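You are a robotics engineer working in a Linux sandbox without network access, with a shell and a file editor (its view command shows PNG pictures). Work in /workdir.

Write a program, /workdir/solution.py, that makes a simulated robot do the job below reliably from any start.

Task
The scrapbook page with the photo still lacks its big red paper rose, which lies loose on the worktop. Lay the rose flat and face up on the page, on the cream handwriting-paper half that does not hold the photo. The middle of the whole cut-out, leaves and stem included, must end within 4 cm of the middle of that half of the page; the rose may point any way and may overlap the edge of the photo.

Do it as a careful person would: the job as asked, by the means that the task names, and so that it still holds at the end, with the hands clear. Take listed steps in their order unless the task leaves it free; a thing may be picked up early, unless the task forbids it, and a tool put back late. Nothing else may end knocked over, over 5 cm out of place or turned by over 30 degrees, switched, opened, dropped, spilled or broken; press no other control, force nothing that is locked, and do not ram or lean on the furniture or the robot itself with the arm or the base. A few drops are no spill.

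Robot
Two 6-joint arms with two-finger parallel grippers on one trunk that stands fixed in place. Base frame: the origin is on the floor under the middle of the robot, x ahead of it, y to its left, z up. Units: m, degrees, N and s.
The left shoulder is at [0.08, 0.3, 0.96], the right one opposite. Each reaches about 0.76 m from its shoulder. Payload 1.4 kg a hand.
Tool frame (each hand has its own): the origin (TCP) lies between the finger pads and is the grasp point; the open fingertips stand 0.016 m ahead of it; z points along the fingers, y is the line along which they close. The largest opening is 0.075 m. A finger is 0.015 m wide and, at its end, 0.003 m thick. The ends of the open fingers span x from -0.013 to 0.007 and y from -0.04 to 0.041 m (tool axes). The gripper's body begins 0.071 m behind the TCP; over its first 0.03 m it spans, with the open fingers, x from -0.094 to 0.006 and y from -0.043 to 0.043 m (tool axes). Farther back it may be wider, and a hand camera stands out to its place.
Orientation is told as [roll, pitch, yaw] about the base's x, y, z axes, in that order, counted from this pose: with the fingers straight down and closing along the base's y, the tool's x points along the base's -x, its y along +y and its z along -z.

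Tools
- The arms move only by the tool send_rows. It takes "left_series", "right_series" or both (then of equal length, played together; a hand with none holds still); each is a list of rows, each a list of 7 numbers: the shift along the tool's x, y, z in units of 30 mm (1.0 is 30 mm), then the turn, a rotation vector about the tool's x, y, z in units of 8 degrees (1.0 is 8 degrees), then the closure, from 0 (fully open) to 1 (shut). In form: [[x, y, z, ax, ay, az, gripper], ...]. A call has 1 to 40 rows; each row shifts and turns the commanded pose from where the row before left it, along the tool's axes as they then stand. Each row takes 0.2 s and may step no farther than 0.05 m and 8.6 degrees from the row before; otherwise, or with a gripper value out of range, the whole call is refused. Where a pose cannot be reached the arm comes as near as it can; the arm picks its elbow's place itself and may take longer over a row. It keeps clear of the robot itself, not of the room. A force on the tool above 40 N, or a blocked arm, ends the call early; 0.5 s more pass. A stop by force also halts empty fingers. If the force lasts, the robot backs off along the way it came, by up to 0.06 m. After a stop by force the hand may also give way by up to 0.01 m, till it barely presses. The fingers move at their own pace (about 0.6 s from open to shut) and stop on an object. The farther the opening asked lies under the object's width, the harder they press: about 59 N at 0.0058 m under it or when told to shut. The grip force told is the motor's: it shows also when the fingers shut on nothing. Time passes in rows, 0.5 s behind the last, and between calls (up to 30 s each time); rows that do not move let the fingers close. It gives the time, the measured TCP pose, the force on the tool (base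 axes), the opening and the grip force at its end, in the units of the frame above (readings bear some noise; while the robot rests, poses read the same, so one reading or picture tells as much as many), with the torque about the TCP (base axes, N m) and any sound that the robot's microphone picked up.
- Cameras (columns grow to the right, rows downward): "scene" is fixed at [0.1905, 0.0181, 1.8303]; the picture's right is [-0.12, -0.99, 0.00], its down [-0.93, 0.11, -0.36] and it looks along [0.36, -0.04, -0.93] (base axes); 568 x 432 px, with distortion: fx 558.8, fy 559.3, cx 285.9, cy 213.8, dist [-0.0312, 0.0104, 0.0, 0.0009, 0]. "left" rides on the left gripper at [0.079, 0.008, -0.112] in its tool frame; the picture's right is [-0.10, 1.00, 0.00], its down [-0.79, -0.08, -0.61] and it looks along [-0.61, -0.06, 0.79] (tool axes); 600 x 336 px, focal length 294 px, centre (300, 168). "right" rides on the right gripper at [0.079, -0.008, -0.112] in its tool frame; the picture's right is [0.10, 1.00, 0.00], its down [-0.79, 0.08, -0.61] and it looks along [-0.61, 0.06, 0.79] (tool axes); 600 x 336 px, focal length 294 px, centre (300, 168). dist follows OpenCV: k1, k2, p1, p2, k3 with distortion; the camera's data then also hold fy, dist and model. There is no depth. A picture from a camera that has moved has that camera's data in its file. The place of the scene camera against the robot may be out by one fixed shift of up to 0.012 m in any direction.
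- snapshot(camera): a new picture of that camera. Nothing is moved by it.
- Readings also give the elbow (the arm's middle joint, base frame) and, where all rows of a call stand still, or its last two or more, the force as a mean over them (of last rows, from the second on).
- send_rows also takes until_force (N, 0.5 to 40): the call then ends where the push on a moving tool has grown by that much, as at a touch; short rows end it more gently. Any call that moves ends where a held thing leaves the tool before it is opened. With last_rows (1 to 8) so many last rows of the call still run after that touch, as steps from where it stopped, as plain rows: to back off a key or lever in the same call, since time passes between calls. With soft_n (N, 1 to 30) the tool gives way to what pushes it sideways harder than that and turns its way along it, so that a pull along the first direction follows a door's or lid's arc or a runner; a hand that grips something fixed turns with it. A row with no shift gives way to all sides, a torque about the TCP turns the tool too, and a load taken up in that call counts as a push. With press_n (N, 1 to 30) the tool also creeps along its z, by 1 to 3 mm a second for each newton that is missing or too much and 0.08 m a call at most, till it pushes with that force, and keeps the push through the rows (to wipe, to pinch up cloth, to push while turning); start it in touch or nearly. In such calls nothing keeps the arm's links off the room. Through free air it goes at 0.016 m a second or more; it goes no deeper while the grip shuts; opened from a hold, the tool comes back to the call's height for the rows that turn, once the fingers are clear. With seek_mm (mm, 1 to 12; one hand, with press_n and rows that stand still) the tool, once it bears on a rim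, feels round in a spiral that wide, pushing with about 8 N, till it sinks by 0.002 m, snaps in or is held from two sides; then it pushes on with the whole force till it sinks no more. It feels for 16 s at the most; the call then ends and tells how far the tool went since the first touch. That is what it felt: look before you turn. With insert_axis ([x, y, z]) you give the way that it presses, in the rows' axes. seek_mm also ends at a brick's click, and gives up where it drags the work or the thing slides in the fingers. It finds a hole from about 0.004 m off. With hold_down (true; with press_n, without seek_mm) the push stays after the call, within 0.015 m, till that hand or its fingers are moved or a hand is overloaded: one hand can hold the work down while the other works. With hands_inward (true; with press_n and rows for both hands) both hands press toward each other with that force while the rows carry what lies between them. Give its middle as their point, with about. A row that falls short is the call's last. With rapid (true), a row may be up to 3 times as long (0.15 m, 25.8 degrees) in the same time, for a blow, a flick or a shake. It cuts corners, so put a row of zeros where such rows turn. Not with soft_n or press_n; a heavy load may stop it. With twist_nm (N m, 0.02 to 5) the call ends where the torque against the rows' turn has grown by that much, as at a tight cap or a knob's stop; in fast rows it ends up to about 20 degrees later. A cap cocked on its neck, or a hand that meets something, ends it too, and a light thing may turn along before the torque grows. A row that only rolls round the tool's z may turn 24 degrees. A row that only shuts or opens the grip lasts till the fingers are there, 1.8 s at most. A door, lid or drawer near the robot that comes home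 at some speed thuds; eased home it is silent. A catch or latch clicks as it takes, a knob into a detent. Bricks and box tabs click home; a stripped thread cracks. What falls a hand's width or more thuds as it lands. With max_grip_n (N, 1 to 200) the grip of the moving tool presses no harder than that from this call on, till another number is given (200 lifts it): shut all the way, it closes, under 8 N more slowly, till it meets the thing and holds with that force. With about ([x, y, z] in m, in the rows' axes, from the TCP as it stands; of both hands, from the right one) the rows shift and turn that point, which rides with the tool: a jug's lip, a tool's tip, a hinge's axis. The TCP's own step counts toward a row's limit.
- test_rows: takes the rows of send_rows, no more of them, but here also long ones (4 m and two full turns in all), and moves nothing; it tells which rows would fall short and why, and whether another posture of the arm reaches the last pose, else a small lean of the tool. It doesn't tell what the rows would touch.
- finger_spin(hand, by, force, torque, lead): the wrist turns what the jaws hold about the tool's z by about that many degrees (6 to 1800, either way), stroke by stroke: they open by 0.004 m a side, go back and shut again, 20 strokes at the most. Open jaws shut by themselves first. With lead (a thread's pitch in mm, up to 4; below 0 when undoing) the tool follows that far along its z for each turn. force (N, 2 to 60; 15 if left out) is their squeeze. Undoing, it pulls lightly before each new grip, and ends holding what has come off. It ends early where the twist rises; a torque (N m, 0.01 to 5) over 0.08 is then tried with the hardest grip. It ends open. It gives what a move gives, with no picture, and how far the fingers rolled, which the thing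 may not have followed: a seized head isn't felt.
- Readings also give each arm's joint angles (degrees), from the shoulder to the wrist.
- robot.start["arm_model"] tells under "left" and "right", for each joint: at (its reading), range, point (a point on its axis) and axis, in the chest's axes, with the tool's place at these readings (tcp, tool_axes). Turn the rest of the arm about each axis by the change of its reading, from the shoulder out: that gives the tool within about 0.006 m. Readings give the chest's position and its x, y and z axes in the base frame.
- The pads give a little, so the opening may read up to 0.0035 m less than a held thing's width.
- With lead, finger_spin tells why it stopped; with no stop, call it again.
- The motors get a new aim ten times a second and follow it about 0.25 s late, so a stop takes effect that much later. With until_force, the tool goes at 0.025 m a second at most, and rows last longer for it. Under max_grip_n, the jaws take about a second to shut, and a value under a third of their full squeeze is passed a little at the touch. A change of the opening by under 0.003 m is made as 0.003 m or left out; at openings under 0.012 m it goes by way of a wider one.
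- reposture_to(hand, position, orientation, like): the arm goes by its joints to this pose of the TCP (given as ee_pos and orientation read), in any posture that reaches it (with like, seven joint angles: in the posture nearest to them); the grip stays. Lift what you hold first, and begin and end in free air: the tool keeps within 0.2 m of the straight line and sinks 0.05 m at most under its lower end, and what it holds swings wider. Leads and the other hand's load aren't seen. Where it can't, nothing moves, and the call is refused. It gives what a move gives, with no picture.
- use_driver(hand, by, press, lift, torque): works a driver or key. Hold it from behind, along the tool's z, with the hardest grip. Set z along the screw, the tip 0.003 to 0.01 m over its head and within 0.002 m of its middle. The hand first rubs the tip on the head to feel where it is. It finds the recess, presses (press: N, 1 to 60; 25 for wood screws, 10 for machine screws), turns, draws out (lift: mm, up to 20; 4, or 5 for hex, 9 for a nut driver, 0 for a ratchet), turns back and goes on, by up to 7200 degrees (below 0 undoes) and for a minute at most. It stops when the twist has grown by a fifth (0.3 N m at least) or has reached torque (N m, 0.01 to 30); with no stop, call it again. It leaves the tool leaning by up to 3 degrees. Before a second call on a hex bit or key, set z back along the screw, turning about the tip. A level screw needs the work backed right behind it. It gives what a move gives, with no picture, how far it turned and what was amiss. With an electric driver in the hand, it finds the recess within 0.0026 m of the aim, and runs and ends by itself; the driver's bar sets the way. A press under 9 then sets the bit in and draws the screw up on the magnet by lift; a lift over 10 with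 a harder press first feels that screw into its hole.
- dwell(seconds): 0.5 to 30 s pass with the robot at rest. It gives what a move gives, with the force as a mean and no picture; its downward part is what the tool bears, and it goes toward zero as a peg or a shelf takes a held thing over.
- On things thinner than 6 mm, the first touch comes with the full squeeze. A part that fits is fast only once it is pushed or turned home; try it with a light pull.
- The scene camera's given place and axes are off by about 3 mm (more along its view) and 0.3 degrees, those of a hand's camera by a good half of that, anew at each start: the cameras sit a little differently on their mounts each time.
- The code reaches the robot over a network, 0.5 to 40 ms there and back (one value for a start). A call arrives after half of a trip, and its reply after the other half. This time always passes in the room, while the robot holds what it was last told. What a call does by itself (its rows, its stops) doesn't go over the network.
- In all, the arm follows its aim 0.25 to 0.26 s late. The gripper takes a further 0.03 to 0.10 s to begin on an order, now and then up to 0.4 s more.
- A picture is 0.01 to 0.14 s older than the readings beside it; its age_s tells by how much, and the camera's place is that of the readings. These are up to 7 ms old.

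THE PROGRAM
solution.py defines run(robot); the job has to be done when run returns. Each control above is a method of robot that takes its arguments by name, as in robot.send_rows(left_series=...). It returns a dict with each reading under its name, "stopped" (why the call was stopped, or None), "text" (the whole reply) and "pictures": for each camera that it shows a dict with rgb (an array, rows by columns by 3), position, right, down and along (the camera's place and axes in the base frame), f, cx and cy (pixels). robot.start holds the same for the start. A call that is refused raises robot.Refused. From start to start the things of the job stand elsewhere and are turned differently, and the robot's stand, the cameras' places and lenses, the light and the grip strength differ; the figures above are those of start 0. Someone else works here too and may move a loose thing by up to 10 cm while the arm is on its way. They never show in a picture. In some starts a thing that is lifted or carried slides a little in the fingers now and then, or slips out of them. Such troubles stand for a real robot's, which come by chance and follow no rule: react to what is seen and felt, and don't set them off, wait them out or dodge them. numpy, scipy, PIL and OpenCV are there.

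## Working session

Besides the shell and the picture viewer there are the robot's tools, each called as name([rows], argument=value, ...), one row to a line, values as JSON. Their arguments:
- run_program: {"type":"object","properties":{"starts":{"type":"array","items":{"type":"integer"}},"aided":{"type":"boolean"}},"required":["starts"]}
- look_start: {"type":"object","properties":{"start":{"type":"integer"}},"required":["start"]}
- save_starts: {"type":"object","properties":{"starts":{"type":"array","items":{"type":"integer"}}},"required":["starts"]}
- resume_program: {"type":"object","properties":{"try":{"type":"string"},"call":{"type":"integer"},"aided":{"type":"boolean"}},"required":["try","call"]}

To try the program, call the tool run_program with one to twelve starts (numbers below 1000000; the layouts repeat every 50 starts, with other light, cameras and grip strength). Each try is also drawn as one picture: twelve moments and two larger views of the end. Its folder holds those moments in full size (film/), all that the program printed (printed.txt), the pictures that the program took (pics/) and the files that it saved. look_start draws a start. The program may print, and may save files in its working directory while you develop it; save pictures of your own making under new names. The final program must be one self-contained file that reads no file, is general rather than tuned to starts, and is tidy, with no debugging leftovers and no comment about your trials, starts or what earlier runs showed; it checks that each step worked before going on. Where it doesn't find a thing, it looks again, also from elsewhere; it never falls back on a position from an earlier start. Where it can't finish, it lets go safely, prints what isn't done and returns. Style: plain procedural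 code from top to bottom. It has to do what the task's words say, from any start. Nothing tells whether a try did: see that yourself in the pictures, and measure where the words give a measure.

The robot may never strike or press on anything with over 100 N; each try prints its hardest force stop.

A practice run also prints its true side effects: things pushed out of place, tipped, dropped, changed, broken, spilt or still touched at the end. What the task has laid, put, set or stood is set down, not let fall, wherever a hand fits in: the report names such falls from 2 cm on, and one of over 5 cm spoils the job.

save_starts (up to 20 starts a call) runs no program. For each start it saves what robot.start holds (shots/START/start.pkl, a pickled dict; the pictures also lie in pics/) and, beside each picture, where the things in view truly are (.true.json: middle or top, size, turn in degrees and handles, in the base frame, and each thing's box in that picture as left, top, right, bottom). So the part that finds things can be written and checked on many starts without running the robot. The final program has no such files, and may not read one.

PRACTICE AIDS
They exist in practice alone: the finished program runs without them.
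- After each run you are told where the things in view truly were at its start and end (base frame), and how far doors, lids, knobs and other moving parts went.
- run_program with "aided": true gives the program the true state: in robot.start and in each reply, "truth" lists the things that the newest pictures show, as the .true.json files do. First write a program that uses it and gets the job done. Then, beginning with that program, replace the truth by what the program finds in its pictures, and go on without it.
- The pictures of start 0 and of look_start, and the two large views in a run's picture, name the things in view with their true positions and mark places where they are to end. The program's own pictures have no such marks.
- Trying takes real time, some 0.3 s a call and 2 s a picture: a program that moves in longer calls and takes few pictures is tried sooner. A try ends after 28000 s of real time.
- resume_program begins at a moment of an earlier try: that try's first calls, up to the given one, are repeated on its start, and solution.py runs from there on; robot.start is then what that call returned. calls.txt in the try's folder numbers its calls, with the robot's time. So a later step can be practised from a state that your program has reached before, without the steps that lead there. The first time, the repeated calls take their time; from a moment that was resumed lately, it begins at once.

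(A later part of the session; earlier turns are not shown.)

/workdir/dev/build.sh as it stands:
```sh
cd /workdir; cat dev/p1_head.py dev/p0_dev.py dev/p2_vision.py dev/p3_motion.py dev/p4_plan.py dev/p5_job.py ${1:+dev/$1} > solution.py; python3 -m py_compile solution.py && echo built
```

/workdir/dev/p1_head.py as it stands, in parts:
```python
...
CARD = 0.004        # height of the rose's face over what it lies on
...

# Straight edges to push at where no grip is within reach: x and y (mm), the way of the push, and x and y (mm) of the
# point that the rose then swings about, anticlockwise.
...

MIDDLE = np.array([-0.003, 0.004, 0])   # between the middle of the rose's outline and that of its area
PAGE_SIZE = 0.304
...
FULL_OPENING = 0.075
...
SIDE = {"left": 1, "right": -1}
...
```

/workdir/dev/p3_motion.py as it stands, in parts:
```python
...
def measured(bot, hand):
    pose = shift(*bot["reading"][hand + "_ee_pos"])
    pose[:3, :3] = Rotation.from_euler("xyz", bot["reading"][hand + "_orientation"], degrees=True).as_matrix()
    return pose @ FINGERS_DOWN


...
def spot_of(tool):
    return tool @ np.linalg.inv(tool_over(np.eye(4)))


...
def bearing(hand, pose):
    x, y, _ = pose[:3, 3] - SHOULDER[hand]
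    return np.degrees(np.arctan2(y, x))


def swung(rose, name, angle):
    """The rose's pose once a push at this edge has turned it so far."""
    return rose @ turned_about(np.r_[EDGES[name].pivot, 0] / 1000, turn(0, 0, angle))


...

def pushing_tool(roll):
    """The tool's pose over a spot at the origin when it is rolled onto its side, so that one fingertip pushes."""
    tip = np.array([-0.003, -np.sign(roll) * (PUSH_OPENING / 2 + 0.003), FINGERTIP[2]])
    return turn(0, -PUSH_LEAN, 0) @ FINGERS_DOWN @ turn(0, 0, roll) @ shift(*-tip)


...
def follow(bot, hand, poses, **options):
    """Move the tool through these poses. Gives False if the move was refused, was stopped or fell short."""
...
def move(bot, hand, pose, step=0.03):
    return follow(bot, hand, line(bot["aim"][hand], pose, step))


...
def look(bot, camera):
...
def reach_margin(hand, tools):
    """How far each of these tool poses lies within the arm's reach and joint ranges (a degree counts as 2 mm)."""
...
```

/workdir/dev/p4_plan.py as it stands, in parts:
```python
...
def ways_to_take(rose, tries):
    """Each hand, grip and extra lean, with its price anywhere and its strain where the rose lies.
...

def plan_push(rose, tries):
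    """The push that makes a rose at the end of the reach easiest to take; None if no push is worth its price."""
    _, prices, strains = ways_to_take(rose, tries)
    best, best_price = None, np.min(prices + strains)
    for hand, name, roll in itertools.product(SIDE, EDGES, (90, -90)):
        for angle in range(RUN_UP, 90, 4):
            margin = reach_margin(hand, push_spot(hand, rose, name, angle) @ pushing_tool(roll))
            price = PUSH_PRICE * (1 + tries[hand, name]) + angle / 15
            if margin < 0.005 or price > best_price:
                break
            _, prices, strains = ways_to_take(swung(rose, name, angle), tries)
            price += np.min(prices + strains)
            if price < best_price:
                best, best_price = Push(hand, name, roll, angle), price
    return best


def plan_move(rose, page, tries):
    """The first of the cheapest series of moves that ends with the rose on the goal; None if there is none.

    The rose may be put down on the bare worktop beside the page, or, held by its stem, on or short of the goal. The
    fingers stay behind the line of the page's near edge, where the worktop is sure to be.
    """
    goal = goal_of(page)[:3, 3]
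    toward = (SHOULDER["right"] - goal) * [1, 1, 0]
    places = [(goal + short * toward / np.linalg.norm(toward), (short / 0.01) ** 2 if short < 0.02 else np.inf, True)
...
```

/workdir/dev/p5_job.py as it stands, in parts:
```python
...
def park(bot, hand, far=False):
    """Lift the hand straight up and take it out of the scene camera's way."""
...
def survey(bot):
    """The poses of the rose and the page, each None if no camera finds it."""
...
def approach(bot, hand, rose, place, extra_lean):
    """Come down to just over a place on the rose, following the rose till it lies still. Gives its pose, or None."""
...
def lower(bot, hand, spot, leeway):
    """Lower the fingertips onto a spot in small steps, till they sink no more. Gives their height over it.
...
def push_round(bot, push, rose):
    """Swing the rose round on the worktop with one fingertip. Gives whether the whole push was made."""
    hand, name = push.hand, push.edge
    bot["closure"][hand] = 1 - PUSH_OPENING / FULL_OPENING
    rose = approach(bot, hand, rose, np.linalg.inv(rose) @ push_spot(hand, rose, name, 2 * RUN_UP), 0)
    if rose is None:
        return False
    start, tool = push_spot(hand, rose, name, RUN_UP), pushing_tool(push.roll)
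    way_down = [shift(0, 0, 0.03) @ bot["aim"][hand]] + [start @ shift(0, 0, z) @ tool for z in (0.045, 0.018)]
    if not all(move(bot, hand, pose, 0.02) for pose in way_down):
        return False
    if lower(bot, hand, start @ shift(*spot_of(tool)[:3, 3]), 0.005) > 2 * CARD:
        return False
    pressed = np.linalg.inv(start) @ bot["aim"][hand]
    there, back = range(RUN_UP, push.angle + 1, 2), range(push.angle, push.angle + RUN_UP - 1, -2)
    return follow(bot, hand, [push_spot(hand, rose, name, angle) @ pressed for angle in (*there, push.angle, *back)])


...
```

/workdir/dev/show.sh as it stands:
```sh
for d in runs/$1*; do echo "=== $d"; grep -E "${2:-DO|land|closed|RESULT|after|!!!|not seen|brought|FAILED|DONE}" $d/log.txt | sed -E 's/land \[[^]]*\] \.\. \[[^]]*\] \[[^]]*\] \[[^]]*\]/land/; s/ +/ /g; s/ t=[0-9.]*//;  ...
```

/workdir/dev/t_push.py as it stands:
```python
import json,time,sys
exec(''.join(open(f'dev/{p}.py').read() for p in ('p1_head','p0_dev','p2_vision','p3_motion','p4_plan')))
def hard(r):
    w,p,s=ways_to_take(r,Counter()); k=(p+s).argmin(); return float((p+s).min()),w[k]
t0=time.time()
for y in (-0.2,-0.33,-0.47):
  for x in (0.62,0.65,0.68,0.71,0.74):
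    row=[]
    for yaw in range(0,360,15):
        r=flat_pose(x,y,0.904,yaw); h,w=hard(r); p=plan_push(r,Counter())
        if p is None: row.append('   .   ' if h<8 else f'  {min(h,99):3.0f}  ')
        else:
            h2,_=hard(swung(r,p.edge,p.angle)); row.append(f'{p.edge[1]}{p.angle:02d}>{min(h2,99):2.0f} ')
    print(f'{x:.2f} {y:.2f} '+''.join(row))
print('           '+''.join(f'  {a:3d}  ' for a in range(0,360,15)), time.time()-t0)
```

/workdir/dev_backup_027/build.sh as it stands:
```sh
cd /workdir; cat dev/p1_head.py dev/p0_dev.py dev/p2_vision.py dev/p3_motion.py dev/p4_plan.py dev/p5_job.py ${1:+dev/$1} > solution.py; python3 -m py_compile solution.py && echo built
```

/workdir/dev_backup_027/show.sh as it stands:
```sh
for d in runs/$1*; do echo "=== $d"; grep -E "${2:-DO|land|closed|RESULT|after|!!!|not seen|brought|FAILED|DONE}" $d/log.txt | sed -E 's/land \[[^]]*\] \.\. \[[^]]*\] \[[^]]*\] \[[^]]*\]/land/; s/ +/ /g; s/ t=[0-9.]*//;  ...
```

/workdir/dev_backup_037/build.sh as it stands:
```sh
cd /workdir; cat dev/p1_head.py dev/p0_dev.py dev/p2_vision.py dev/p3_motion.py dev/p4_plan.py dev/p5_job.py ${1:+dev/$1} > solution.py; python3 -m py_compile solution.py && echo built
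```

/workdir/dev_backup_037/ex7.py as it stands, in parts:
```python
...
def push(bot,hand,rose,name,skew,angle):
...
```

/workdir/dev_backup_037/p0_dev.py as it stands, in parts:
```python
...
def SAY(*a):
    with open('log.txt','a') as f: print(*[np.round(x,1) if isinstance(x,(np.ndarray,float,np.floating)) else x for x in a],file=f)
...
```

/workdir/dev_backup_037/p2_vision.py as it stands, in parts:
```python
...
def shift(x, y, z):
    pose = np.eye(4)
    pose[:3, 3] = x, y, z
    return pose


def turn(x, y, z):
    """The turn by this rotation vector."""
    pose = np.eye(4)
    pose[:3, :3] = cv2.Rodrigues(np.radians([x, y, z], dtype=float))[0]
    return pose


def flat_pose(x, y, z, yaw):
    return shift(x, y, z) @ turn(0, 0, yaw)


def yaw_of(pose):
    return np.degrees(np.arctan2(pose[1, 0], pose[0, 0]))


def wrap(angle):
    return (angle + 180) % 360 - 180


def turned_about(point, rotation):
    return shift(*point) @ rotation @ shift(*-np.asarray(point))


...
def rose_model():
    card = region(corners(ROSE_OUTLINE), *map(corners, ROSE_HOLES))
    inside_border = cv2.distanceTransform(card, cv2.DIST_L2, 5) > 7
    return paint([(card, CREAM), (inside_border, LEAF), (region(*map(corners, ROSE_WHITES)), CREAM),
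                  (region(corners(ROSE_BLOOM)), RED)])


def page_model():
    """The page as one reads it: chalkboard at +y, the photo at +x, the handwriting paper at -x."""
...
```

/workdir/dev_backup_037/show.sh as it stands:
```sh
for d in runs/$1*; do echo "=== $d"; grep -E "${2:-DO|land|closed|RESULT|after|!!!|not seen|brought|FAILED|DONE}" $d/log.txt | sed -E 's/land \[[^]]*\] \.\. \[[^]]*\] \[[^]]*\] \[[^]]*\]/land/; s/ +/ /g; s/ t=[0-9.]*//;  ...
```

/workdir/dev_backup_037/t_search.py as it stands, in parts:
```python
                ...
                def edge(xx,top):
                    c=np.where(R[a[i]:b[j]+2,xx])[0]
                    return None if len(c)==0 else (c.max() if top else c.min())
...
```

```bash
cd /workdir && python3 - <<'EOF'
def sub(path, old, new):
    s=open(path).read(); assert s.count(old)==1, (path, old, s.count(old)); open(path,'w').write(s.replace(old,new))
s=open('dev/p1_head.py').read()
a=s.index("# Straight edges"); b=s.index("MIDDLE = ")
s=s[:a]+'''# Straight edges to push at where no grip is within reach: x and y (mm), the way of the push, and how far to the left
# of it the point lies that the rose then swings about (mm).
Edge = namedtuple("Edge", "x y heading radius")
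EDGES = {
    "round leaf": Edge(-60, 45, 271, 127),
    "right leaf": Edge(68, 27, 98, 137),
    "side of the top leaf": Edge(15, 97, 352, -170),
}
Push = namedtuple("Push", "hand edge roll length")
PUSH_PRICE = 8
PUSH_LEAN, PUSH_OPENING = 55, 0.012
RUN_UP = 0.016      # the fingertip comes down that far short of the edge

'''+s[b:]
open('dev/p1_head.py','w').write(s)
s=open('dev/p3_motion.py').read()
a=s.index("def swung"); b=s.index("def pushing_tool")
s=s[:a]+'''def edge_spot(name):
    """Where a fingertip meets an edge to push at, in the rose's frame."""
    return flat_pose(EDGES[name].x / 1000, EDGES[name].y / 1000, -CARD, EDGES[name].heading)


def swung(rose, name, length):
    """The rose's pose after a push of that length at this edge."""
    radius = EDGES[name].radius / 1000
    pivot = (edge_spot(name) @ shift(0, radius, 0))[:3, 3]
    return rose @ turned_about(pivot, turn(0, 0, np.degrees(length / radius)))


def push_spot(hand, rose, name, length):
    """Where the fingertip stands after a push of that length. It points between the push's way and the arm's."""
    spot = swung(rose, name, length) @ edge_spot(name)
    return spot @ turn(0, 0, np.clip(wrap(bearing(hand, spot) - yaw_of(spot)) / 2, -35, 35))


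'''+s[b:]
open('dev/p3_motion.py','w').write(s)
s=open('dev/p4_plan.py').read()
a=s.index("def plan_push"); b=s.index("def plan_move")
s=s[:a]+'''def plan_push(rose, tries):
    """The push that makes a rose at the end of the reach easiest to take; None if no push is worth its price."""
    _, prices, strains = ways_to_take(rose, tries)
    best, best_price = None, np.min(prices + strains)
    for hand, name, roll in itertools.product(SIDE, EDGES, (90, -90)):
        for length in np.arange(-RUN_UP, 0.19, 0.008):
            price = PUSH_PRICE * (1 + tries[hand, name]) + length / 0.035
            margin = reach_margin(hand, push_spot(hand, rose, name, length) @ pushing_tool(roll))
            if margin < 0.005 or price > best_price:
                break
            _, prices, strains = ways_to_take(swung(rose, name, length), tries)
            price += np.min(prices + strains)
            if length > RUN_UP and price < best_price:
                best, best_price = Push(hand, name, roll, length), price
    return best


'''+s[b:]
open('dev/p4_plan.py','w').write(s)
sub('dev/p5_job.py','push_spot(hand, rose, name, 2 * RUN_UP)','push_spot(hand, rose, name, -2 * RUN_UP)')
sub('dev/p5_job.py','push_spot(hand, rose, name, RUN_UP)','push_spot(hand, rose, name, -RUN_UP)')
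sub('dev/p5_job.py','''    there, back = range(RUN_UP, push.angle + 1, 2), range(push.angle, push.angle + RUN_UP - 1, -2)
    return follow(bot, hand, [push_spot(hand, rose, name, angle) @ pressed for angle in (*there, push.angle, *back)])
''','''    there, back = np.arange(-RUN_UP, push.length, 0.005), push.length - RUN_UP * np.array([0, 0, 0, 0.5, 1, 1.5])
    return follow(bot, hand, [push_spot(hand, rose, name, length) @ pressed for length in (*there, *back)])
''')
EOF
sed -i 's/p.angle:02d/round(p.length*100):02d/; s/p\.angle/p.length/' dev/t_push.py
export OMP_NUM_THREADS=1 OPENBLAS_NUM_THREADS=1; python3 dev/t_push.py; sh dev/build.sh
```

```text
0.62 -0.20    .      .      .      .      .      .      .      .      .      .      .      .      .      .      .      .      .      .      .      .      .      .      .      .   
0.65 -0.20    .      .      12     10     12     .      .      .      .      .      .      .      .      .      .      .      .      .      .      .      .      .      .      .   
0.68 -0.20    .      .   i08> 3 i14> 3 o09> 3    .      .      .      .      .      .      .      .      .       8     10     .      .      .      .      .      .      .      .   
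0.71 -0.20    .      11  i09> 5 o14> 7 o12> 4     9     .      .      .      .      .      .      .      13  i08> 2 i05> 2    .      .      .      .      .      .      .      .   
0.74 -0.20    .   i03>10    99  o13>13 o10> 8 o09> 4    .      .      .      .      .      .      15  i13> 3 i10> 2 i07> 2    .      .      .      .      .      .      .      .   
0.62 -0.33    .      .      .      .      .      .      .      .      .      .      .      .      .      .      .      .      .      .      .      .      .      .      .      .   
0.65 -0.33    .       9      9      9     .      .      .      .      .      .      .      .      .      .      .      .      .      .      .      .      .      .      .      .   
0.68 -0.33    .   i06> 3 i12> 3 o10> 3    .      .      .      .      .      .      .      .      .      .       9     .      .      .      .      .      .      .      .      .   
0.71 -0.33    .   i09> 3 o14> 7 o13> 4 o07> 3    .      .      .      .      .      .      .      12  i09> 2 i06> 2    .      .      .      .      .      .      .      .      .   
0.74 -0.33    13  i06>17 o14>13 o11> 8 o10> 4    .      .      .      .      .      .      10     24  i11> 2 i07> 2     8     .      .      .      .      .      .      .      .   
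0.62 -0.47    .      .       8     .      .      .      .      .      .      .      .      .      .      .      .      .      .      .      .      .      .      .      .      .   
0.65 -0.47 i05> 3 i10> 3 o10> 3    .      .      .      .      .      .      .      .      .      .      .      .      .      .      .      .      .      .      .      .      .   
0.68 -0.47 i07> 3 i12> 4 o13> 3 o07> 3    .      .      .      .      .      .      .      11     11  i06> 1    .      .      .      .      .      .      .      .      .      .   
0.71 -0.47 i06> 8 o15>11 o12> 7 o10> 4    .      .      .      .      .      .      .      18  i11> 2 i07> 2     9     .      .      .      .      .      .      .      .      .   
0.74 -0.47    99     99  o11>14 o09> 9    12     .      .      .      .      .      11     99  i10> 9 i08> 4 i06> 3    .      .      .      .      .      .      .      .      16  
               0     15     30     45     60     75     90    105    120    135    150    165    180    195    210    225    240    255    270    285    300    315    330    345   16.576192378997803
built
```

resume_program(try="034_start31", call=19, aided=true)

```text
start 31: the program ran to its end; ended at 129 s after 66 calls; force stops 0; side effects: rose tipped; rose is still touched; picture: runs/040_start31/film.png
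truly, at the start (base frame, m): paper rose middle [0.634, -0.413, 0.903], turned 24.0 degrees; scrapbook page middle [0.62, 0.0, 0.9], turned -90.0 degrees; foam square middle [0.733, 0.293, 0.901], turned -90.0 degrees; foam square middle [0.733, 0.281, 0.901], turned -90.0 degrees; foam square middle [0.733, 0.269, 0.901], turned -90.0 degrees; foam square middle [0.745, 0.269, 0.901], turned -90.0 degrees; foam square middle [0.745, 0.256, 0.901], turned -90.0 degrees; foam square middle [0.745, 0.244, 0.901], turned -90.0 degrees; foam square middle [0.745, 0.231, 0.901], turned -90.0 degrees; foam square middle [0.758, 0.256, 0.901], turned -90.0 degrees; foam square middle [0.758, 0.244, 0.901], turned -90.0 degrees; foam square middle [0.758, 0.231, 0.901], turned -90.0 degrees; foam square middle [0.758, 0.219, 0.901], turned -90.0 degrees; foam square middle [0.758, 0.207, 0.901], turned -90.0 degrees; foam square liner middle [0.77, 0.25, 0.9], turned -90.0 degrees; foam square middle [0.77, 0.231, 0.901], turned -90.0 degrees
truly, at the end (base frame, m): paper rose middle [0.349, -0.546, 0.905], turned 109.0 degrees; scrapbook page middle [0.62, 0.0, 0.9], turned -90.0 degrees; top right drawer unit drawer middle [0.677, -0.6, 0.779], slid to 0.0 (shut 0.0, open 0.475); foam square middle [0.733, 0.306, 0.901], turned -90.0 degrees; foam square middle [0.733, 0.293, 0.901], turned -90.0 degrees
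truly, parts that move: top right drawer unit drawer slides from 0 (shut) to 475 (open) mm: 0 at the start, 0 to 0 on the way, 0 at the end; top left drawer unit drawer slides from 0 (shut) to 475 (open) mm: 0 at the start, 0 to 0 on the way, 0 at the end; border punch lever turns from 0 (shut) to 14 (open) degrees: -0 at the start, -0 to -0 on the way, -0 at the end; second right drawer unit drawer slides from 0 (shut) to 475 (open) mm: 0 at the start, 0 to 0 on the way, 0 at the end; top middle drawer unit drawer slides from 0 (shut) to 475 (open) mm: 0 at the start, 0 to 0 on the way, 0 at the end
The right hand missed or lost the rose (left leaves from the stem); looking again.
Not done: no camera finds the rose.
```

resume_program(try="034_start37", call=17, aided=true)

```text
start 37: the program ran to its end; ended at 144 s after 100 calls; force stops 0; side effects: none; picture: runs/041_start37/film.png
truly, at the start (base frame, m): paper rose middle [0.618, -0.366, 0.903], turned 37.0 degrees; scrapbook page middle [0.62, 0.05, 0.9], turned -90.0 degrees; foam square middle [0.733, 0.319, 0.901], turned -90.0 degrees; foam square middle [0.733, 0.331, 0.901], turned -90.0 degrees; foam square middle [0.733, 0.343, 0.901], turned -90.0 degrees; park photo middle [0.572, 0.008, 0.901], turned -90.0 degrees; foam square middle [0.733, 0.356, 0.901], turned -90.0 degrees; foam square middle [0.745, 0.294, 0.901], turned -90.0 degrees; foam square middle [0.745, 0.306, 0.901], turned -90.0 degrees; foam square middle [0.745, 0.281, 0.901], turned -90.0 degrees; foam square middle [0.745, 0.319, 0.901], turned -90.0 degrees; foam square middle [0.745, 0.331, 0.901], turned -90.0 degrees; foam square middle [0.745, 0.343, 0.901], turned -90.0 degrees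; foam square middle [0.745, 0.356, 0.901], turned -90.0 degrees; foam square middle [0.758, 0.294, 0.901], turned -90.0 degrees; foam square middle [0.758, 0.306, 0.901], turned -90.0 degrees
truly, at the end (base frame, m): paper rose middle [0.615, 0.133, 0.904], turned -133.0 degrees; scrapbook page middle [0.62, 0.05, 0.9], turned -90.0 degrees; top right drawer unit drawer middle [0.677, -0.55, 0.779], slid to 0.0 (shut 0.0, open 0.475); foam square middle [0.733, 0.356, 0.901], turned -90.0 degrees; foam square middle [0.733, 0.343, 0.901], turned -90.0 degrees; foam square middle [0.733, 0.331, 0.901], turned -90.0 degrees; foam square middle [0.745, 0.356, 0.901], turned -90.0 degrees; foam square middle [0.733, 0.319, 0.901], turned -90.0 degrees; foam square middle [0.745, 0.343, 0.901], turned -90.0 degrees; foam square middle [0.745, 0.331, 0.901], turned -90.0 degrees; foam square middle [0.758, 0.356, 0.901], turned -90.0 degrees
truly, parts that move: top right drawer unit drawer slides from 0 (shut) to 475 (open) mm: 0 at the start, 0 to 0 on the way, 0 at the end; top left drawer unit drawer slides from 0 (shut) to 475 (open) mm: 0 at the start, 0 to 0 on the way, 0 at the end; top middle drawer unit drawer slides from 0 (shut) to 475 (open) mm: 0 at the start, 0 to 0 on the way, 0 at the end; second right drawer unit drawer slides from 0 (shut) to 475 (open) mm: 0 at the start, 0 to 0 on the way, 0 at the end; second middle drawer unit drawer slides from 0 (shut) to 475 (open) mm: 0 at the start, 0 to 0 on the way, 0 at the end
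Done: the rose lies 7 mm from the middle of the page's free half.
```

resume_program(try="034_start32", call=17, aided=true)

```text
start 32: the program ran to its end; ended at 138 s after 96 calls; force stops 0; side effects: none; picture: runs/042_start32/film.png
truly, at the start (base frame, m): paper rose middle [0.615, -0.282, 0.903], turned 63.0 degrees; scrapbook page middle [0.57, 0.05, 0.9], turned -90.0 degrees; park photo middle [0.522, 0.008, 0.901], turned -90.0 degrees; foam square middle [0.683, 0.319, 0.901], turned -90.0 degrees; foam square middle [0.683, 0.331, 0.901], turned -90.0 degrees; foam square middle [0.683, 0.343, 0.901], turned -90.0 degrees; foam square middle [0.683, 0.356, 0.901], turned -90.0 degrees; foam square middle [0.695, 0.294, 0.901], turned -90.0 degrees; foam square middle [0.695, 0.306, 0.901], turned -90.0 degrees; foam square middle [0.695, 0.281, 0.901], turned -90.0 degrees; foam square middle [0.695, 0.319, 0.901], turned -90.0 degrees; foam square middle [0.695, 0.331, 0.901], turned -90.0 degrees; foam square middle [0.695, 0.343, 0.901], turned -90.0 degrees; foam square middle [0.695, 0.356, 0.901], turned -90.0 degrees; foam square middle [0.708, 0.294, 0.901], turned -90.0 degrees; foam square middle [0.708, 0.306, 0.901], turned -90.0 degrees
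truly, at the end (base frame, m): paper rose middle [0.562, 0.127, 0.904], turned -142.0 degrees; scrapbook page middle [0.57, 0.05, 0.9], turned -90.0 degrees; top right drawer unit drawer middle [0.627, -0.55, 0.779], slid to 0.0 (shut 0.0, open 0.475); foam square middle [0.683, 0.356, 0.901], turned -90.0 degrees; foam square middle [0.683, 0.343, 0.901], turned -90.0 degrees; foam square middle [0.695, 0.356, 0.901], turned -90.0 degrees; foam square middle [0.683, 0.331, 0.901], turned -90.0 degrees; foam square middle [0.695, 0.343, 0.901], turned -90.0 degrees; foam square middle [0.683, 0.319, 0.901], turned -90.0 degrees; foam square middle [0.695, 0.331, 0.901], turned -90.0 degrees; foam square middle [0.708, 0.356, 0.901], turned -90.0 degrees; foam square middle [0.708, 0.343, 0.901], turned -90.0 degrees; foam square middle [0.695, 0.319, 0.901], turned -90.0 degrees; foam square middle [0.708, 0.331, 0.901], turned -90.0 degrees; foam square middle [0.72, 0.356, 0.901], turned -90.0 degrees; foam square middle [0.695, 0.306, 0.901], turned -90.0 degrees
truly, parts that move: top left drawer unit drawer slides from 0 (shut) to 475 (open) mm: 0 at the start, 0 to 0 on the way, 0 at the end; top right drawer unit drawer slides from 0 (shut) to 475 (open) mm: 0 at the start, 0 to 0 on the way, 0 at the end; top middle drawer unit drawer slides from 0 (shut) to 475 (open) mm: 0 at the start, 0 to 0 on the way, 0 at the end; second middle drawer unit drawer slides from 0 (shut) to 475 (open) mm: 0 at the start, 0 to 0 on the way, 0 at the end; second right drawer unit drawer slides from 0 (shut) to 475 (open) mm: 0 at the start, 0 to 0 on the way, 0 at the end
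Done: the rose lies 3 mm from the middle of the page's free half.
```

resume_program(try="027_start31", call=14, aided=true)

```text
start 31: the program ran to its end; ended at 205 s after 151 calls; force stops 0; side effects: none; picture: runs/043_start31/film.png
truly, at the start (base frame, m): paper rose middle [0.634, -0.413, 0.903], turned 24.0 degrees; scrapbook page middle [0.62, 0.0, 0.9], turned -90.0 degrees; foam square middle [0.733, 0.293, 0.901], turned -90.0 degrees; foam square middle [0.733, 0.281, 0.901], turned -90.0 degrees; foam square middle [0.733, 0.269, 0.901], turned -90.0 degrees; foam square middle [0.745, 0.269, 0.901], turned -90.0 degrees; foam square middle [0.745, 0.256, 0.901], turned -90.0 degrees; foam square middle [0.745, 0.244, 0.901], turned -90.0 degrees; foam square middle [0.745, 0.231, 0.901], turned -90.0 degrees; foam square middle [0.758, 0.256, 0.901], turned -90.0 degrees; foam square middle [0.758, 0.244, 0.901], turned -90.0 degrees; foam square middle [0.758, 0.231, 0.901], turned -90.0 degrees; foam square middle [0.758, 0.219, 0.901], turned -90.0 degrees; foam square middle [0.758, 0.207, 0.901], turned -90.0 degrees; foam square liner middle [0.77, 0.25, 0.9], turned -90.0 degrees; foam square middle [0.77, 0.231, 0.901], turned -90.0 degrees
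truly, at the end (base frame, m): paper rose middle [0.622, 0.066, 0.903], turned -56.0 degrees; scrapbook page middle [0.619, -0.001, 0.9], turned -90.0 degrees; top left drawer unit drawer middle [0.677, 0.6, 0.779], slid to 0.0 (shut 0.0, open 0.475); top right drawer unit drawer middle [0.677, -0.6, 0.779], slid to 0.0 (shut 0.0, open 0.475); foam square middle [0.733, 0.306, 0.901], turned -90.0 degrees; foam square middle [0.733, 0.293, 0.901], turned -90.0 degrees
truly, parts that move: top right drawer unit drawer slides from 0 (shut) to 475 (open) mm: 0 at the start, 0 to 0 on the way, 0 at the end; top left drawer unit drawer slides from 0 (shut) to 475 (open) mm: 0 at the start, 0 to 0 on the way, 0 at the end; top middle drawer unit drawer slides from 0 (shut) to 475 (open) mm: 0 at the start, 0 to 0 on the way, 0 at the end
A move ended early: stopped in row 3 (right hand): the held thing left the tool; the commanded pose is now the measured one
The right hand missed or lost the rose (top leaf from above); looking again.
Done: the rose lies 7 mm from the middle of the page's free half.
```

```bash
cd /workdir && sh dev/show.sh 04 'survey|DO|closed|!!!|not seen|over goal|FAILED|DONE|hover' 150
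```

```text
=== runs/040_start31
survey scene [679.1 -372.1 23.3] [627.1 3.7 -90.1] [(0.71, 1.0), (0.66, 1.0)] T[0.672, -0.378, 0.903] 23.0 tilt 0
DO Push(hand='right', edge='side of the top leaf', roll=90, length=np.float64(0.112))
survey scene [449.1 -552.1 98.9] [627.1 3.7 -90.1] [(0.52, 1.0), (0.52, 1.0), (0.21, 1.0), (0.15, 1.0), (0.66, 1.0)] T[0.448, -0.539, 0.954] 114.0 til
DO right left leaves from the stem 0 heading -43.1 to [531.9 -304.6] -145.0 False
 not seen False [(0.13, 0.82), (0.28, 0.97), (0.11, 0.95), (0.02, 0.87), (0.08, 0.97)] T[0.504, -0.567, 0.932] 91.0 tilt 38
 FAILED 70.3 T[0.504, -0.567, 0.932] 91.0 tilt 38
survey scene None [627.1 3.7 -90.1] [(0.19, 1.0), (0.18, 1.0), (0.07, 1.0), (0.12, 1.0), (0.66, 1.0)] T[0.428, -0.576, 0.952] 123.0 tilt 69
survey scene None [627.1 3.7 -90.1] [(0.07, 1.0), (0.12, 1.0), (0.11, 1.0), (0.11, 1.0)] T[0.16, -0.666, 0.906] 75.0 tilt 98
survey right None [627.1 3.7 -90.1] [(0.15, 1.0), (0.18, 0.93), (0.18, 0.92), (0.23, 0.66), (0.2, 0.92)] T[0.353, -0.55, 0.907] 69.0 tilt 88
survey left None [627.1 3.7 -90.1] [(0.1, 0.97), (0.2, 1.0), (0.22, 1.0), (0.16, 0.96), (0.22, 0.85)] T[0.354, -0.544, 0.907] 55.0 tilt 90
survey right None [627.1 3.7 -90.1] [(0.11, 0.96), (0.25, 0.72), (0.24, 0.72), (0.22, 0.98), (0.25, 0.72)] T[0.348, -0.548, 0.913] 82.0 tilt 91
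survey right None [627.1 3.7 -90.1] [(0.08, 1.0), (0.22, 0.97), (0.1, 1.0), (0.17, 0.84), (0.1, 0.89)] T[0.349, -0.556, 0.905] 46.0 tilt 88
survey left None [627.1 3.7 -90.1] [(0.09, 1.0), (0.31, 0.79), (0.29, 0.79), (0.26, 0.61), (0.21, 0.72)] T[0.349, -0.546, 0.905] 109.0 tilt 90
=== runs/041_start37
survey scene [693. -335.5 36.7] [614. 58.5 -89.7] [(0.8, 1.0), (0.65, 1.0)] T[0.697, -0.347, 0.903] 36.0 tilt 0
DO Push(hand='right', edge='round leaf', roll=90, length=np.float64(0.136))
survey scene [771.2 -318.1 97.5] [614. 58.5 -89.7] [(0.8, 1.0), (0.65, 1.0)] T[0.776, -0.33, 0.903] 97.0 tilt 0
DO right top leaf 5 heading -32.5 to [521.5 -249.3] -160.0 False
 hover 2 4.0
 closed 29.8 [1.1 -0.6 -0.4]
survey scene [513.3 -239.2 -159. ] [614. 58.5 -89.7] [(0.76, 1.0), (0.65, 1.0)] T[0.517, -0.249, 0.903] -159.0 tilt 0
DO left stem 5 heading -58.5 to [608.7 135.2] -135.0 True
 hover 1 4.0
 closed 6.5 [2.1 -1.3 1.5]
 over goal [10.7 -8.9] 2.0 [(0.6, 1.0), (0.6, 1.0)] T[0.602, 0.134, 0.927] -134.0 tilt 2
survey scene [608.5 141.8 -132.7] [614. 58.4 -89.7] [(0.63, 1.0), (0.59, 0.83), (0.59, 0.83), (0.19, 0.82), (0.22, 0.9)] T[0.615, 0.133, 0.904] -133.0
DONE 6.9 moves 3
=== runs/042_start32
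survey scene [704.4 -302.3 60.4] [568.4 47.7 -89.7] [(0.82, 1.0), (0.66, 1.0)] T[0.705, -0.302, 0.903] 60.0 tilt 0
DO Push(hand='right', edge='round leaf', roll=90, length=np.float64(0.072))
survey scene [747.3 -285.8 94.7] [568.4 47.7 -89.7] [(0.83, 1.0), (0.66, 1.0)] T[0.748, -0.285, 0.903] 94.0 tilt 0
DO right top leaf 5 heading -35.3 to [476. -260.] -160.0 False
 closed 29.9 [1.8 -1.2 -1.5]
survey scene [476.6 -260.4 -161.4] [568.4 47.7 -89.7] [(0.8, 1.0), (0.66, 1.0)] T[0.477, -0.26, 0.903] -162.0 tilt 0
DO left stem 0 heading -60.9 to [563.1 124.9] -140.0 True
 closed 6.5 [2. 1.2 -0.2]
 over goal [9. 2.8] -1.6 [(0.56, 1.0), (0.56, 1.0), (0.25, 1.0), (0.18, 1.0)] T[0.551, 0.123, 0.931] -143.0 tilt 3
survey scene [560.3 126.4 -141.9] [568.3 47.7 -89.7] [(0.63, 1.0), (0.62, 0.82)] T[0.562, 0.127, 0.904] -142.0 tilt 0
DONE 3.1 moves 3
=== runs/043_start31
survey scene [685.4 -492.6 23. ] [627.1 3.7 -90.1] [(0.73, 1.0), (0.66, 1.0)] T[0.678, -0.499, 0.903] 23.0 tilt 0
DO Push(hand='right', edge='round leaf', roll=-90, length=np.float64(0.15200000000000002))
survey scene [782.2 -496.2 89.8] [627.1 3.7 -90.1] [(0.69, 1.0), (0.66, 1.0)] T[0.776, -0.503, 0.903] 90.0 tilt 0
DO right top leaf from above 5 heading -25.2 to [534.8 -301.6] 165.0 False
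 hover 3 4.0
 hover 2 4.0
 closed 31.8 [2.6 -1.8 -0.9]
!!! stopped stopped in row 3 (right hand): the held thing left the tool; 
 FAILED 13.3 T[0.775, -0.504, 0.903] 90.0 tilt 0
survey scene [782.1 -496.3 89.9] [627.1 3.7 -90.1] [(0.69, 1.0), (0.66, 1.0)] T[0.775, -0.504, 0.903] 90.0 tilt 0
DO right top leaf 5 heading -40.1 to [534.4 -301.7] 170.0 False
 hover 6 4.0
 hover 5 4.0
 hover 5 4.0
 closed 30.0 [0.1 -0.5 -1. ]
survey scene [542.7 -293.3 166.2] [627.1 3.7 -90.1] [(0.74, 1.0), (0.66, 1.0)] T[0.534, -0.3, 0.903] 166.0 tilt 0
DO right left leaves from the stem 0 heading 24.2 to [531.9 -304.6] -145.0 False
 closed 53.6 [1.1 -1. -1. ]
survey scene [531. -302.6 -146.1] [627.1 3.7 -90.1] [(0.74, 1.0), (0.66, 1.0)] T[0.523, -0.309, 0.903] -146.0 tilt 0
DO right stem 0 heading -45.6 to [625.6 74.9] -55.0 True
 closed 6.3 [2. -0.1 0.7]
survey scene [629.2 69.7 -56. ] [625.8 3.1 -89.9] [(0.61, 1.0), (0.63, 0.79)] T[0.622, 0.066, 0.903] -56.0 tilt 0
DONE 6.9 moves 5
```

```bash
cd /workdir && cut -c1-200 runs/040*/log.txt | head -14; ls runs/040_start31/pics | grep png | tr '\n' ' '; sed -n 20,50p runs/040_start31/calls.txt | tr '\n' ';'
```

```text
   settled [-0.1  0.2 -0.9] None 26.9
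   settled [-1.3  0.6  0. ] None 29.5
survey scene [ 679.1 -372.1   23.3] [627.1   3.7 -90.1] [(0.71, 1.0), (0.66, 1.0)] T[0.672, -0.378, 0.903] 23.0 tilt 0 t=29.5
DO Push(hand='right', edge='side of the top leaf', roll=90, length=np.float64(0.112))
   high chg 7.2 tip [-27.3   1.6  61. ] tilt [ 0.2 -2.4] [(0.71, 0.82)] T[0.672, -0.378, 0.903] 23.0 tilt 0 t=34.5
   low chg 2.1 tip [ 1.3 -3.4 22.9] tilt [ 0.3 -2.7] [(0.64, 0.68)] T[0.672, -0.378, 0.903] 23.0 tilt 0 t=36.6
   land [1.6, 0.7, 27.0, 9.0] .. [-0.1, 0.3, 6.3, 8.3] [0.2, 0.6, 4.9, 9.4] [0.7, 0.4, 3.4, 10.4] [1.1, 0.8, 3.2, 12.7] [-0.2, -1.0, 3.5]
   settled [ 3.2 -2.1  0.4] None 61.8
survey scene [ 449.1 -552.1   98.9] [627.1   3.7 -90.1] [(0.52, 1.0), (0.52, 1.0), (0.21, 1.0), (0.15, 1.0), (0.66, 1.0)] T[0.448, -0.539, 0.954] 114.0 tilt 55 t=61.8
DO right left leaves from the stem 0 heading -43.1 to [ 531.9 -304.6] -145.0 False
   not seen False [(0.13, 0.82), (0.28, 0.97), (0.11, 0.95), (0.02, 0.87), (0.08, 0.97)] T[0.504, -0.567, 0.932] 91.0 tilt 38 t=65.7
   FAILED 70.3 T[0.504, -0.567, 0.932] 91.0 tilt 38 t=65.7
   settled [ 1.8 -1.2 -0.9] None 70.3
survey scene None [627.1   3.7 -90.1] [(0.19, 1.0), (0.18, 1.0), (0.07, 1.0), (0.12, 1.0), (0.66, 1.0)] T[0.428, -0.576, 0.952] 123.0 tilt 69 t=70.3
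024_scene.png 032_scene.png 035_right.png 037_right.png 058_scene.png 060_right.png 065_scene.png 073_scene.png 075_right.png 082_left.png 088_right.png 094_right.png 100_left.png 20 25.4 s send_rows;21 26.1 s send_rows;22 26.9 s reposture_to;23 28.0 s send_rows;24 28.7 s send_rows;25 29.5 s reposture_to;26 29.5 s snapshot;27 34.5 s send_rows;28 34.6 s snapshot;29 36.6 s send_rows;30 36.6 s snapshot;31 37.9 s send_rows;32 38.8 s send_rows;33 42.9 s send_rows;34 43.8 s send_rows;35 44.6 s send_rows;36 45.3 s send_rows;37 46.0 s send_rows;38 46.8 s send_rows;39 47.5 s send_rows;40 48.3 s send_rows;41 49.0 s send_rows;42 49.8 s send_rows;43 56.7 s send_rows;44 57.9 s send_rows;45 61.0 s send_rows;46 61.8 s reposture_to;47 61.8 s snapshot;48 65.7 s send_rows;49 65.7 s snapshot;50 68.4 s send_rows;
```

View /workdir/runs/040_start31/film.png

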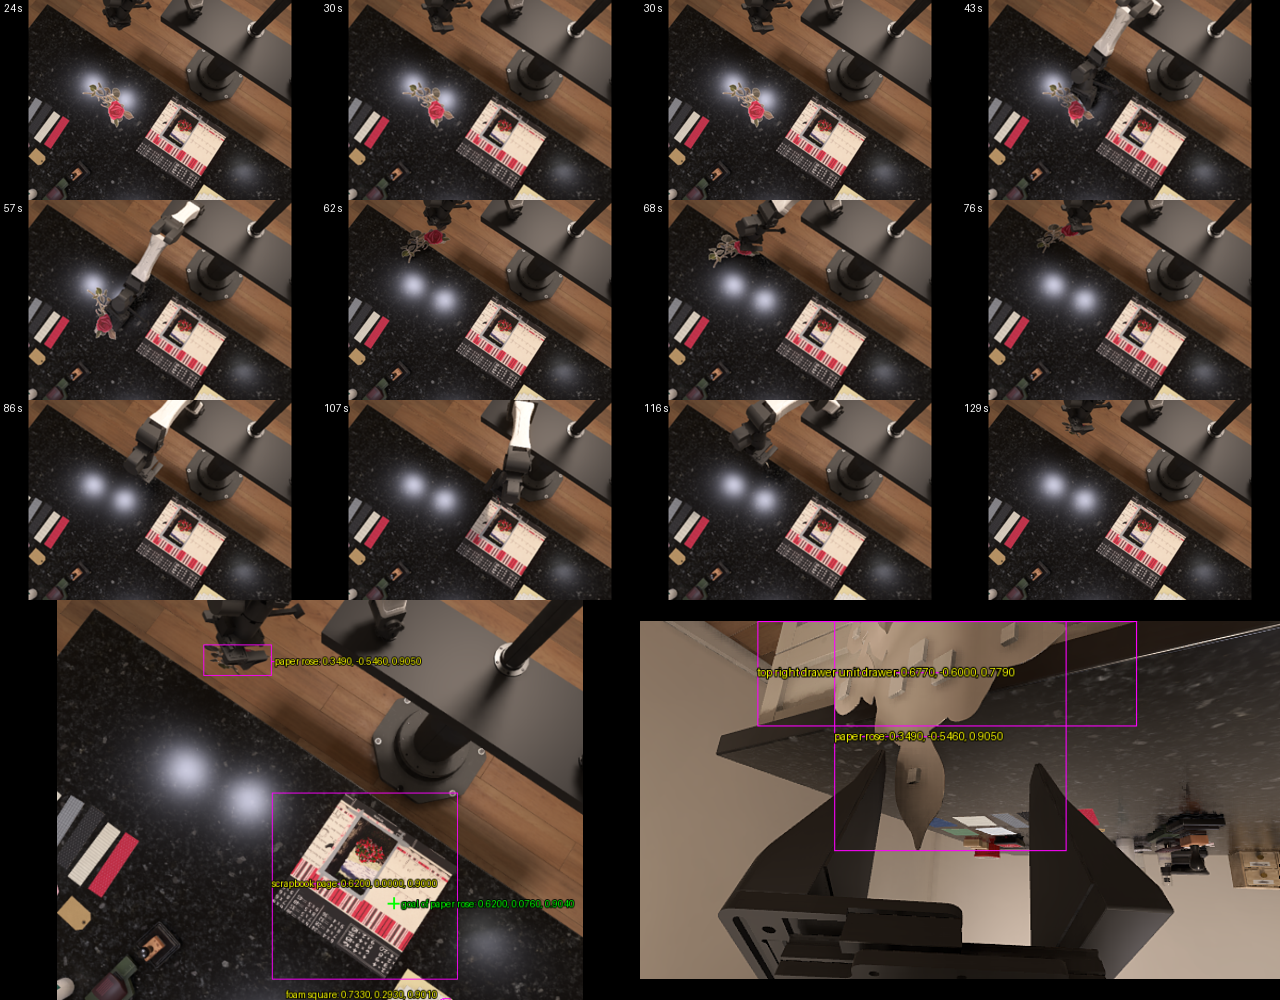

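```bash
cd /workdir && ls runs/040_start31/film; python3 - <<'EOF'
import cv2,glob,numpy as np
f=sorted(glob.glob('runs/040_start31/film/*'))
a=cv2.imread(f[4]); print(a.shape)
h,w=a.shape[:2]
a=cv2.resize(a[int(h*.3):int(h*.75),int(w*.15):int(w*.55)],(600,500),interpolation=cv2.INTER_CUBIC)
ims=[a]
for n in ('060_right','075_right','094_right'):
    b=cv2.imread(f'runs/040_start31/pics/{n}.png'); ims.append(cv2.resize(b[0:250,150:450],(600,500),interpolation=cv2.INTER_CUBIC))
cv2.imwrite('dev/v.png',np.vstack([np.hstack(ims[:2]),np.hstack(ims[2:])]))
EOF
```

```text
00_24s.png
01_30s.png
02_30s.png
03_43s.png
04_57s.png
05_62s.png
06_68s.png
07_76s.png
08_86s.png
09_107s.png
10_116s.png
11_129s.png
(400, 640, 3)
```

View /workdir/dev/v.png

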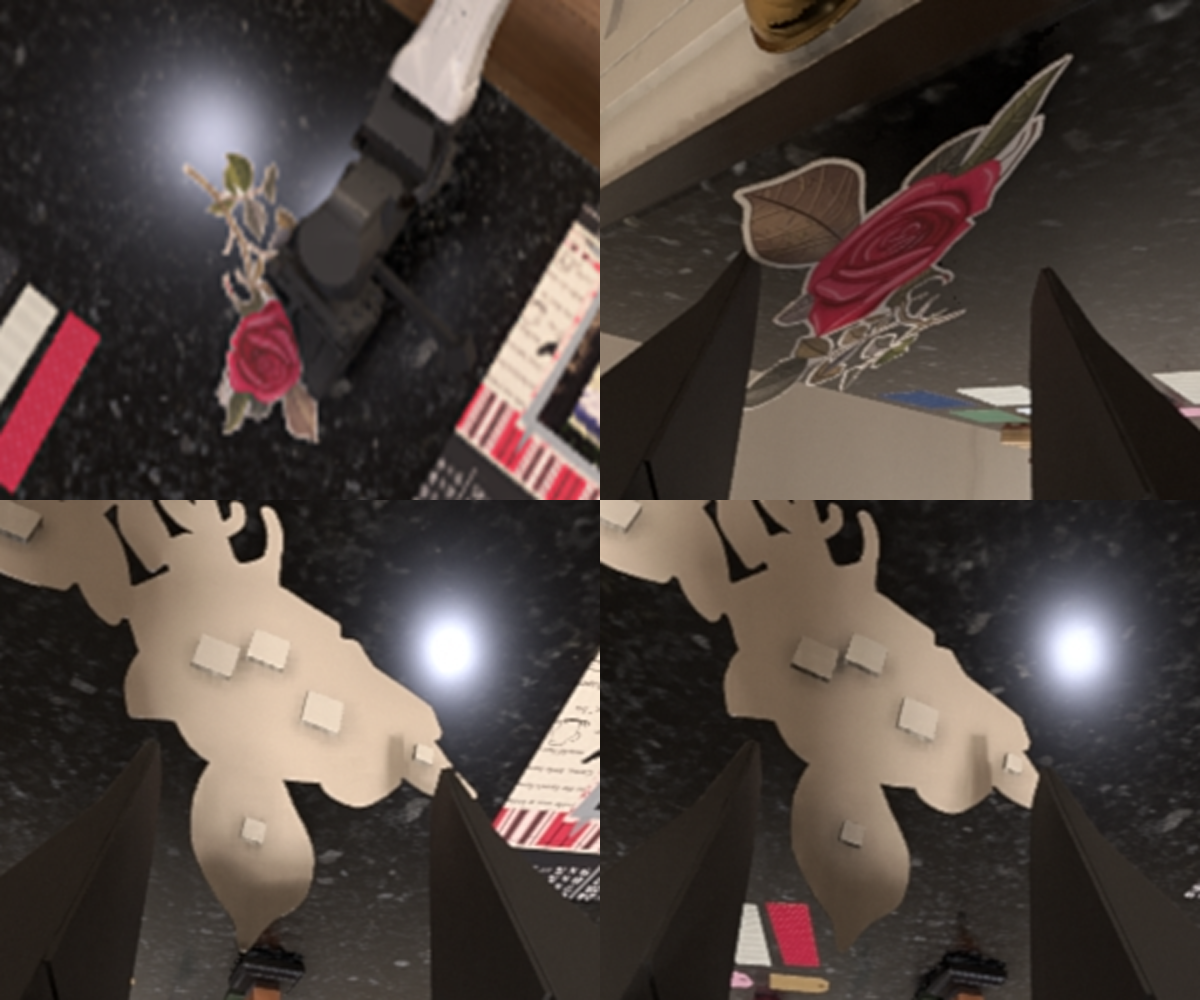

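```bash
cd /workdir && cat > dev/ex17.py <<'EOF'
def T(bot):
    t=[x for x in bot['reading']['truth'] if x['name']=='paper rose']
    return (np.round(np.array(t[0]['centre'])*1000).astype(int).tolist(),t[0]['yaw'],t[0].get('tilt')) if t else None
def push_round(bot, push, rose):
    hand, name = push.hand, push.edge
    bot["closure"][hand] = 1 - PUSH_OPENING / FULL_OPENING
    rose = approach(bot, hand, rose, np.linalg.inv(rose) @ push_spot(hand, rose, name, -2 * RUN_UP), 0)
    start, tool = push_spot(hand, rose, name, -RUN_UP), pushing_tool(push.roll)
    way_down = [shift(0, 0, 0.03) @ bot["aim"][hand]] + [start @ shift(0, 0, z) @ tool for z in (0.045, 0.018)]
    all(move(bot, hand, pose, 0.02) for pose in way_down)
    lower(bot, hand, start @ shift(*spot_of(tool)[:3, 3]), 0.005)
    pressed = np.linalg.inv(start) @ bot["aim"][hand]
    there, back = np.arange(-RUN_UP, push.length, 0.005), push.length - RUN_UP * np.array([0, 0, 0, 0.5, 1, 1.5])
    L=[*there,*back]
    for i in range(0,len(L),4):
        follow(bot, hand, [push_spot(hand, rose, name, length) @ pressed for length in L[i:i+4]])
        look(bot,hand); l=L[i:i+4][-1]
        SAY('   at',l*1000,(np.linalg.inv(push_spot(hand, rose, name, l)) @ measured(bot, hand) @ np.linalg.inv(tool))[:3, 3] * 1000, bot['reading'][hand+'_width']*1000, bot['reading'][hand + '_ft_force'], T(bot))
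    move(bot,hand,shift(0,0,0.03)@bot['aim'][hand],0.01); look(bot,hand); SAY('   up',T(bot))
def run(robot):
    bot = {"robot": robot, "reading": robot.start, "closure": dict.fromkeys(SIDE, 0.0),
           "rose": rose_model(), "page": page_model()}
    bot["aim"] = {hand: measured(bot, hand) for hand in SIDE}
    for hand in SIDE: park(bot,hand)
    rose,page=survey(bot)
    push=plan_push(rose,Counter()); SAY(push)
    push_round(bot,push,rose)
EOF
sh dev/build.sh ex17.py
```

```text
built
```

resume_program(try="034_start31", call=19, aided=true)

```text
start 31: the program ran to its end; ended at 61 s after 40 calls; force stops 0; side effects: none; picture: runs/044_start31/film.png
truly, at the start (base frame, m): paper rose middle [0.634, -0.413, 0.903], turned 24.0 degrees; scrapbook page middle [0.62, 0.0, 0.9], turned -90.0 degrees; foam square middle [0.733, 0.293, 0.901], turned -90.0 degrees; foam square middle [0.733, 0.281, 0.901], turned -90.0 degrees; foam square middle [0.733, 0.269, 0.901], turned -90.0 degrees; foam square middle [0.745, 0.269, 0.901], turned -90.0 degrees; foam square middle [0.745, 0.256, 0.901], turned -90.0 degrees; foam square middle [0.745, 0.244, 0.901], turned -90.0 degrees; foam square middle [0.745, 0.231, 0.901], turned -90.0 degrees; foam square middle [0.758, 0.256, 0.901], turned -90.0 degrees; foam square middle [0.758, 0.244, 0.901], turned -90.0 degrees; foam square middle [0.758, 0.231, 0.901], turned -90.0 degrees; foam square middle [0.758, 0.219, 0.901], turned -90.0 degrees; foam square middle [0.758, 0.207, 0.901], turned -90.0 degrees; foam square liner middle [0.77, 0.25, 0.9], turned -90.0 degrees; foam square middle [0.77, 0.231, 0.901], turned -90.0 degrees
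truly, at the end (base frame, m): paper rose middle [0.719, -0.399, 0.903], turned -12.0 degrees; scrapbook page middle [0.62, 0.0, 0.9], turned -90.0 degrees; brown ink pad middle [0.992, -0.308, 0.91], turned -103.0 degrees; lid of the brown ink pad middle [0.992, -0.308, 0.906], turned -103.0 degrees; ink blending tool middle [0.999, -0.31, 0.956], turned -104.0 degrees; park photo middle [0.572, -0.042, 0.901], turned -90.0 degrees; red border strip middle [0.91, -0.5, 0.9], turned -88.0 degrees; cream border strip middle [0.916, -0.552, 0.9], turned -91.0 degrees; black border strip middle [0.906, -0.604, 0.9], turned -88.0 degrees; kraft tag middle [1.05, -0.505, 0.9], turned -96.0 degrees; border punch middle [1.122, -0.327, 0.912], turned -100.0 degrees; border punch lever middle [1.122, -0.33, 0.935], turned to -0.0 degrees (shut 0.0, open 14.0); top left drawer unit drawer middle [0.677, 0.6, 0.779], slid to 0.0 (shut 0.0, open 0.475); grey border strip middle [0.913, -0.656, 0.9], turned -86.0 degrees; foam square middle [0.733, 0.306, 0.901], turned -90.0 degrees; foam square middle [0.733, 0.293, 0.901], turned -90.0 degrees
truly, parts that move: top right drawer unit drawer slides from 0 (shut) to 475 (open) mm: 0 at the start, 0 to 0 on the way, 0 at the end; top left drawer unit drawer slides from 0 (shut) to 475 (open) mm: 0 at the start, 0 to 0 on the way, 0 at the end; border punch lever turns from 0 (shut) to 14 (open) degrees: -0 at the start, -0 to -0 on the way, -0 at the end
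```

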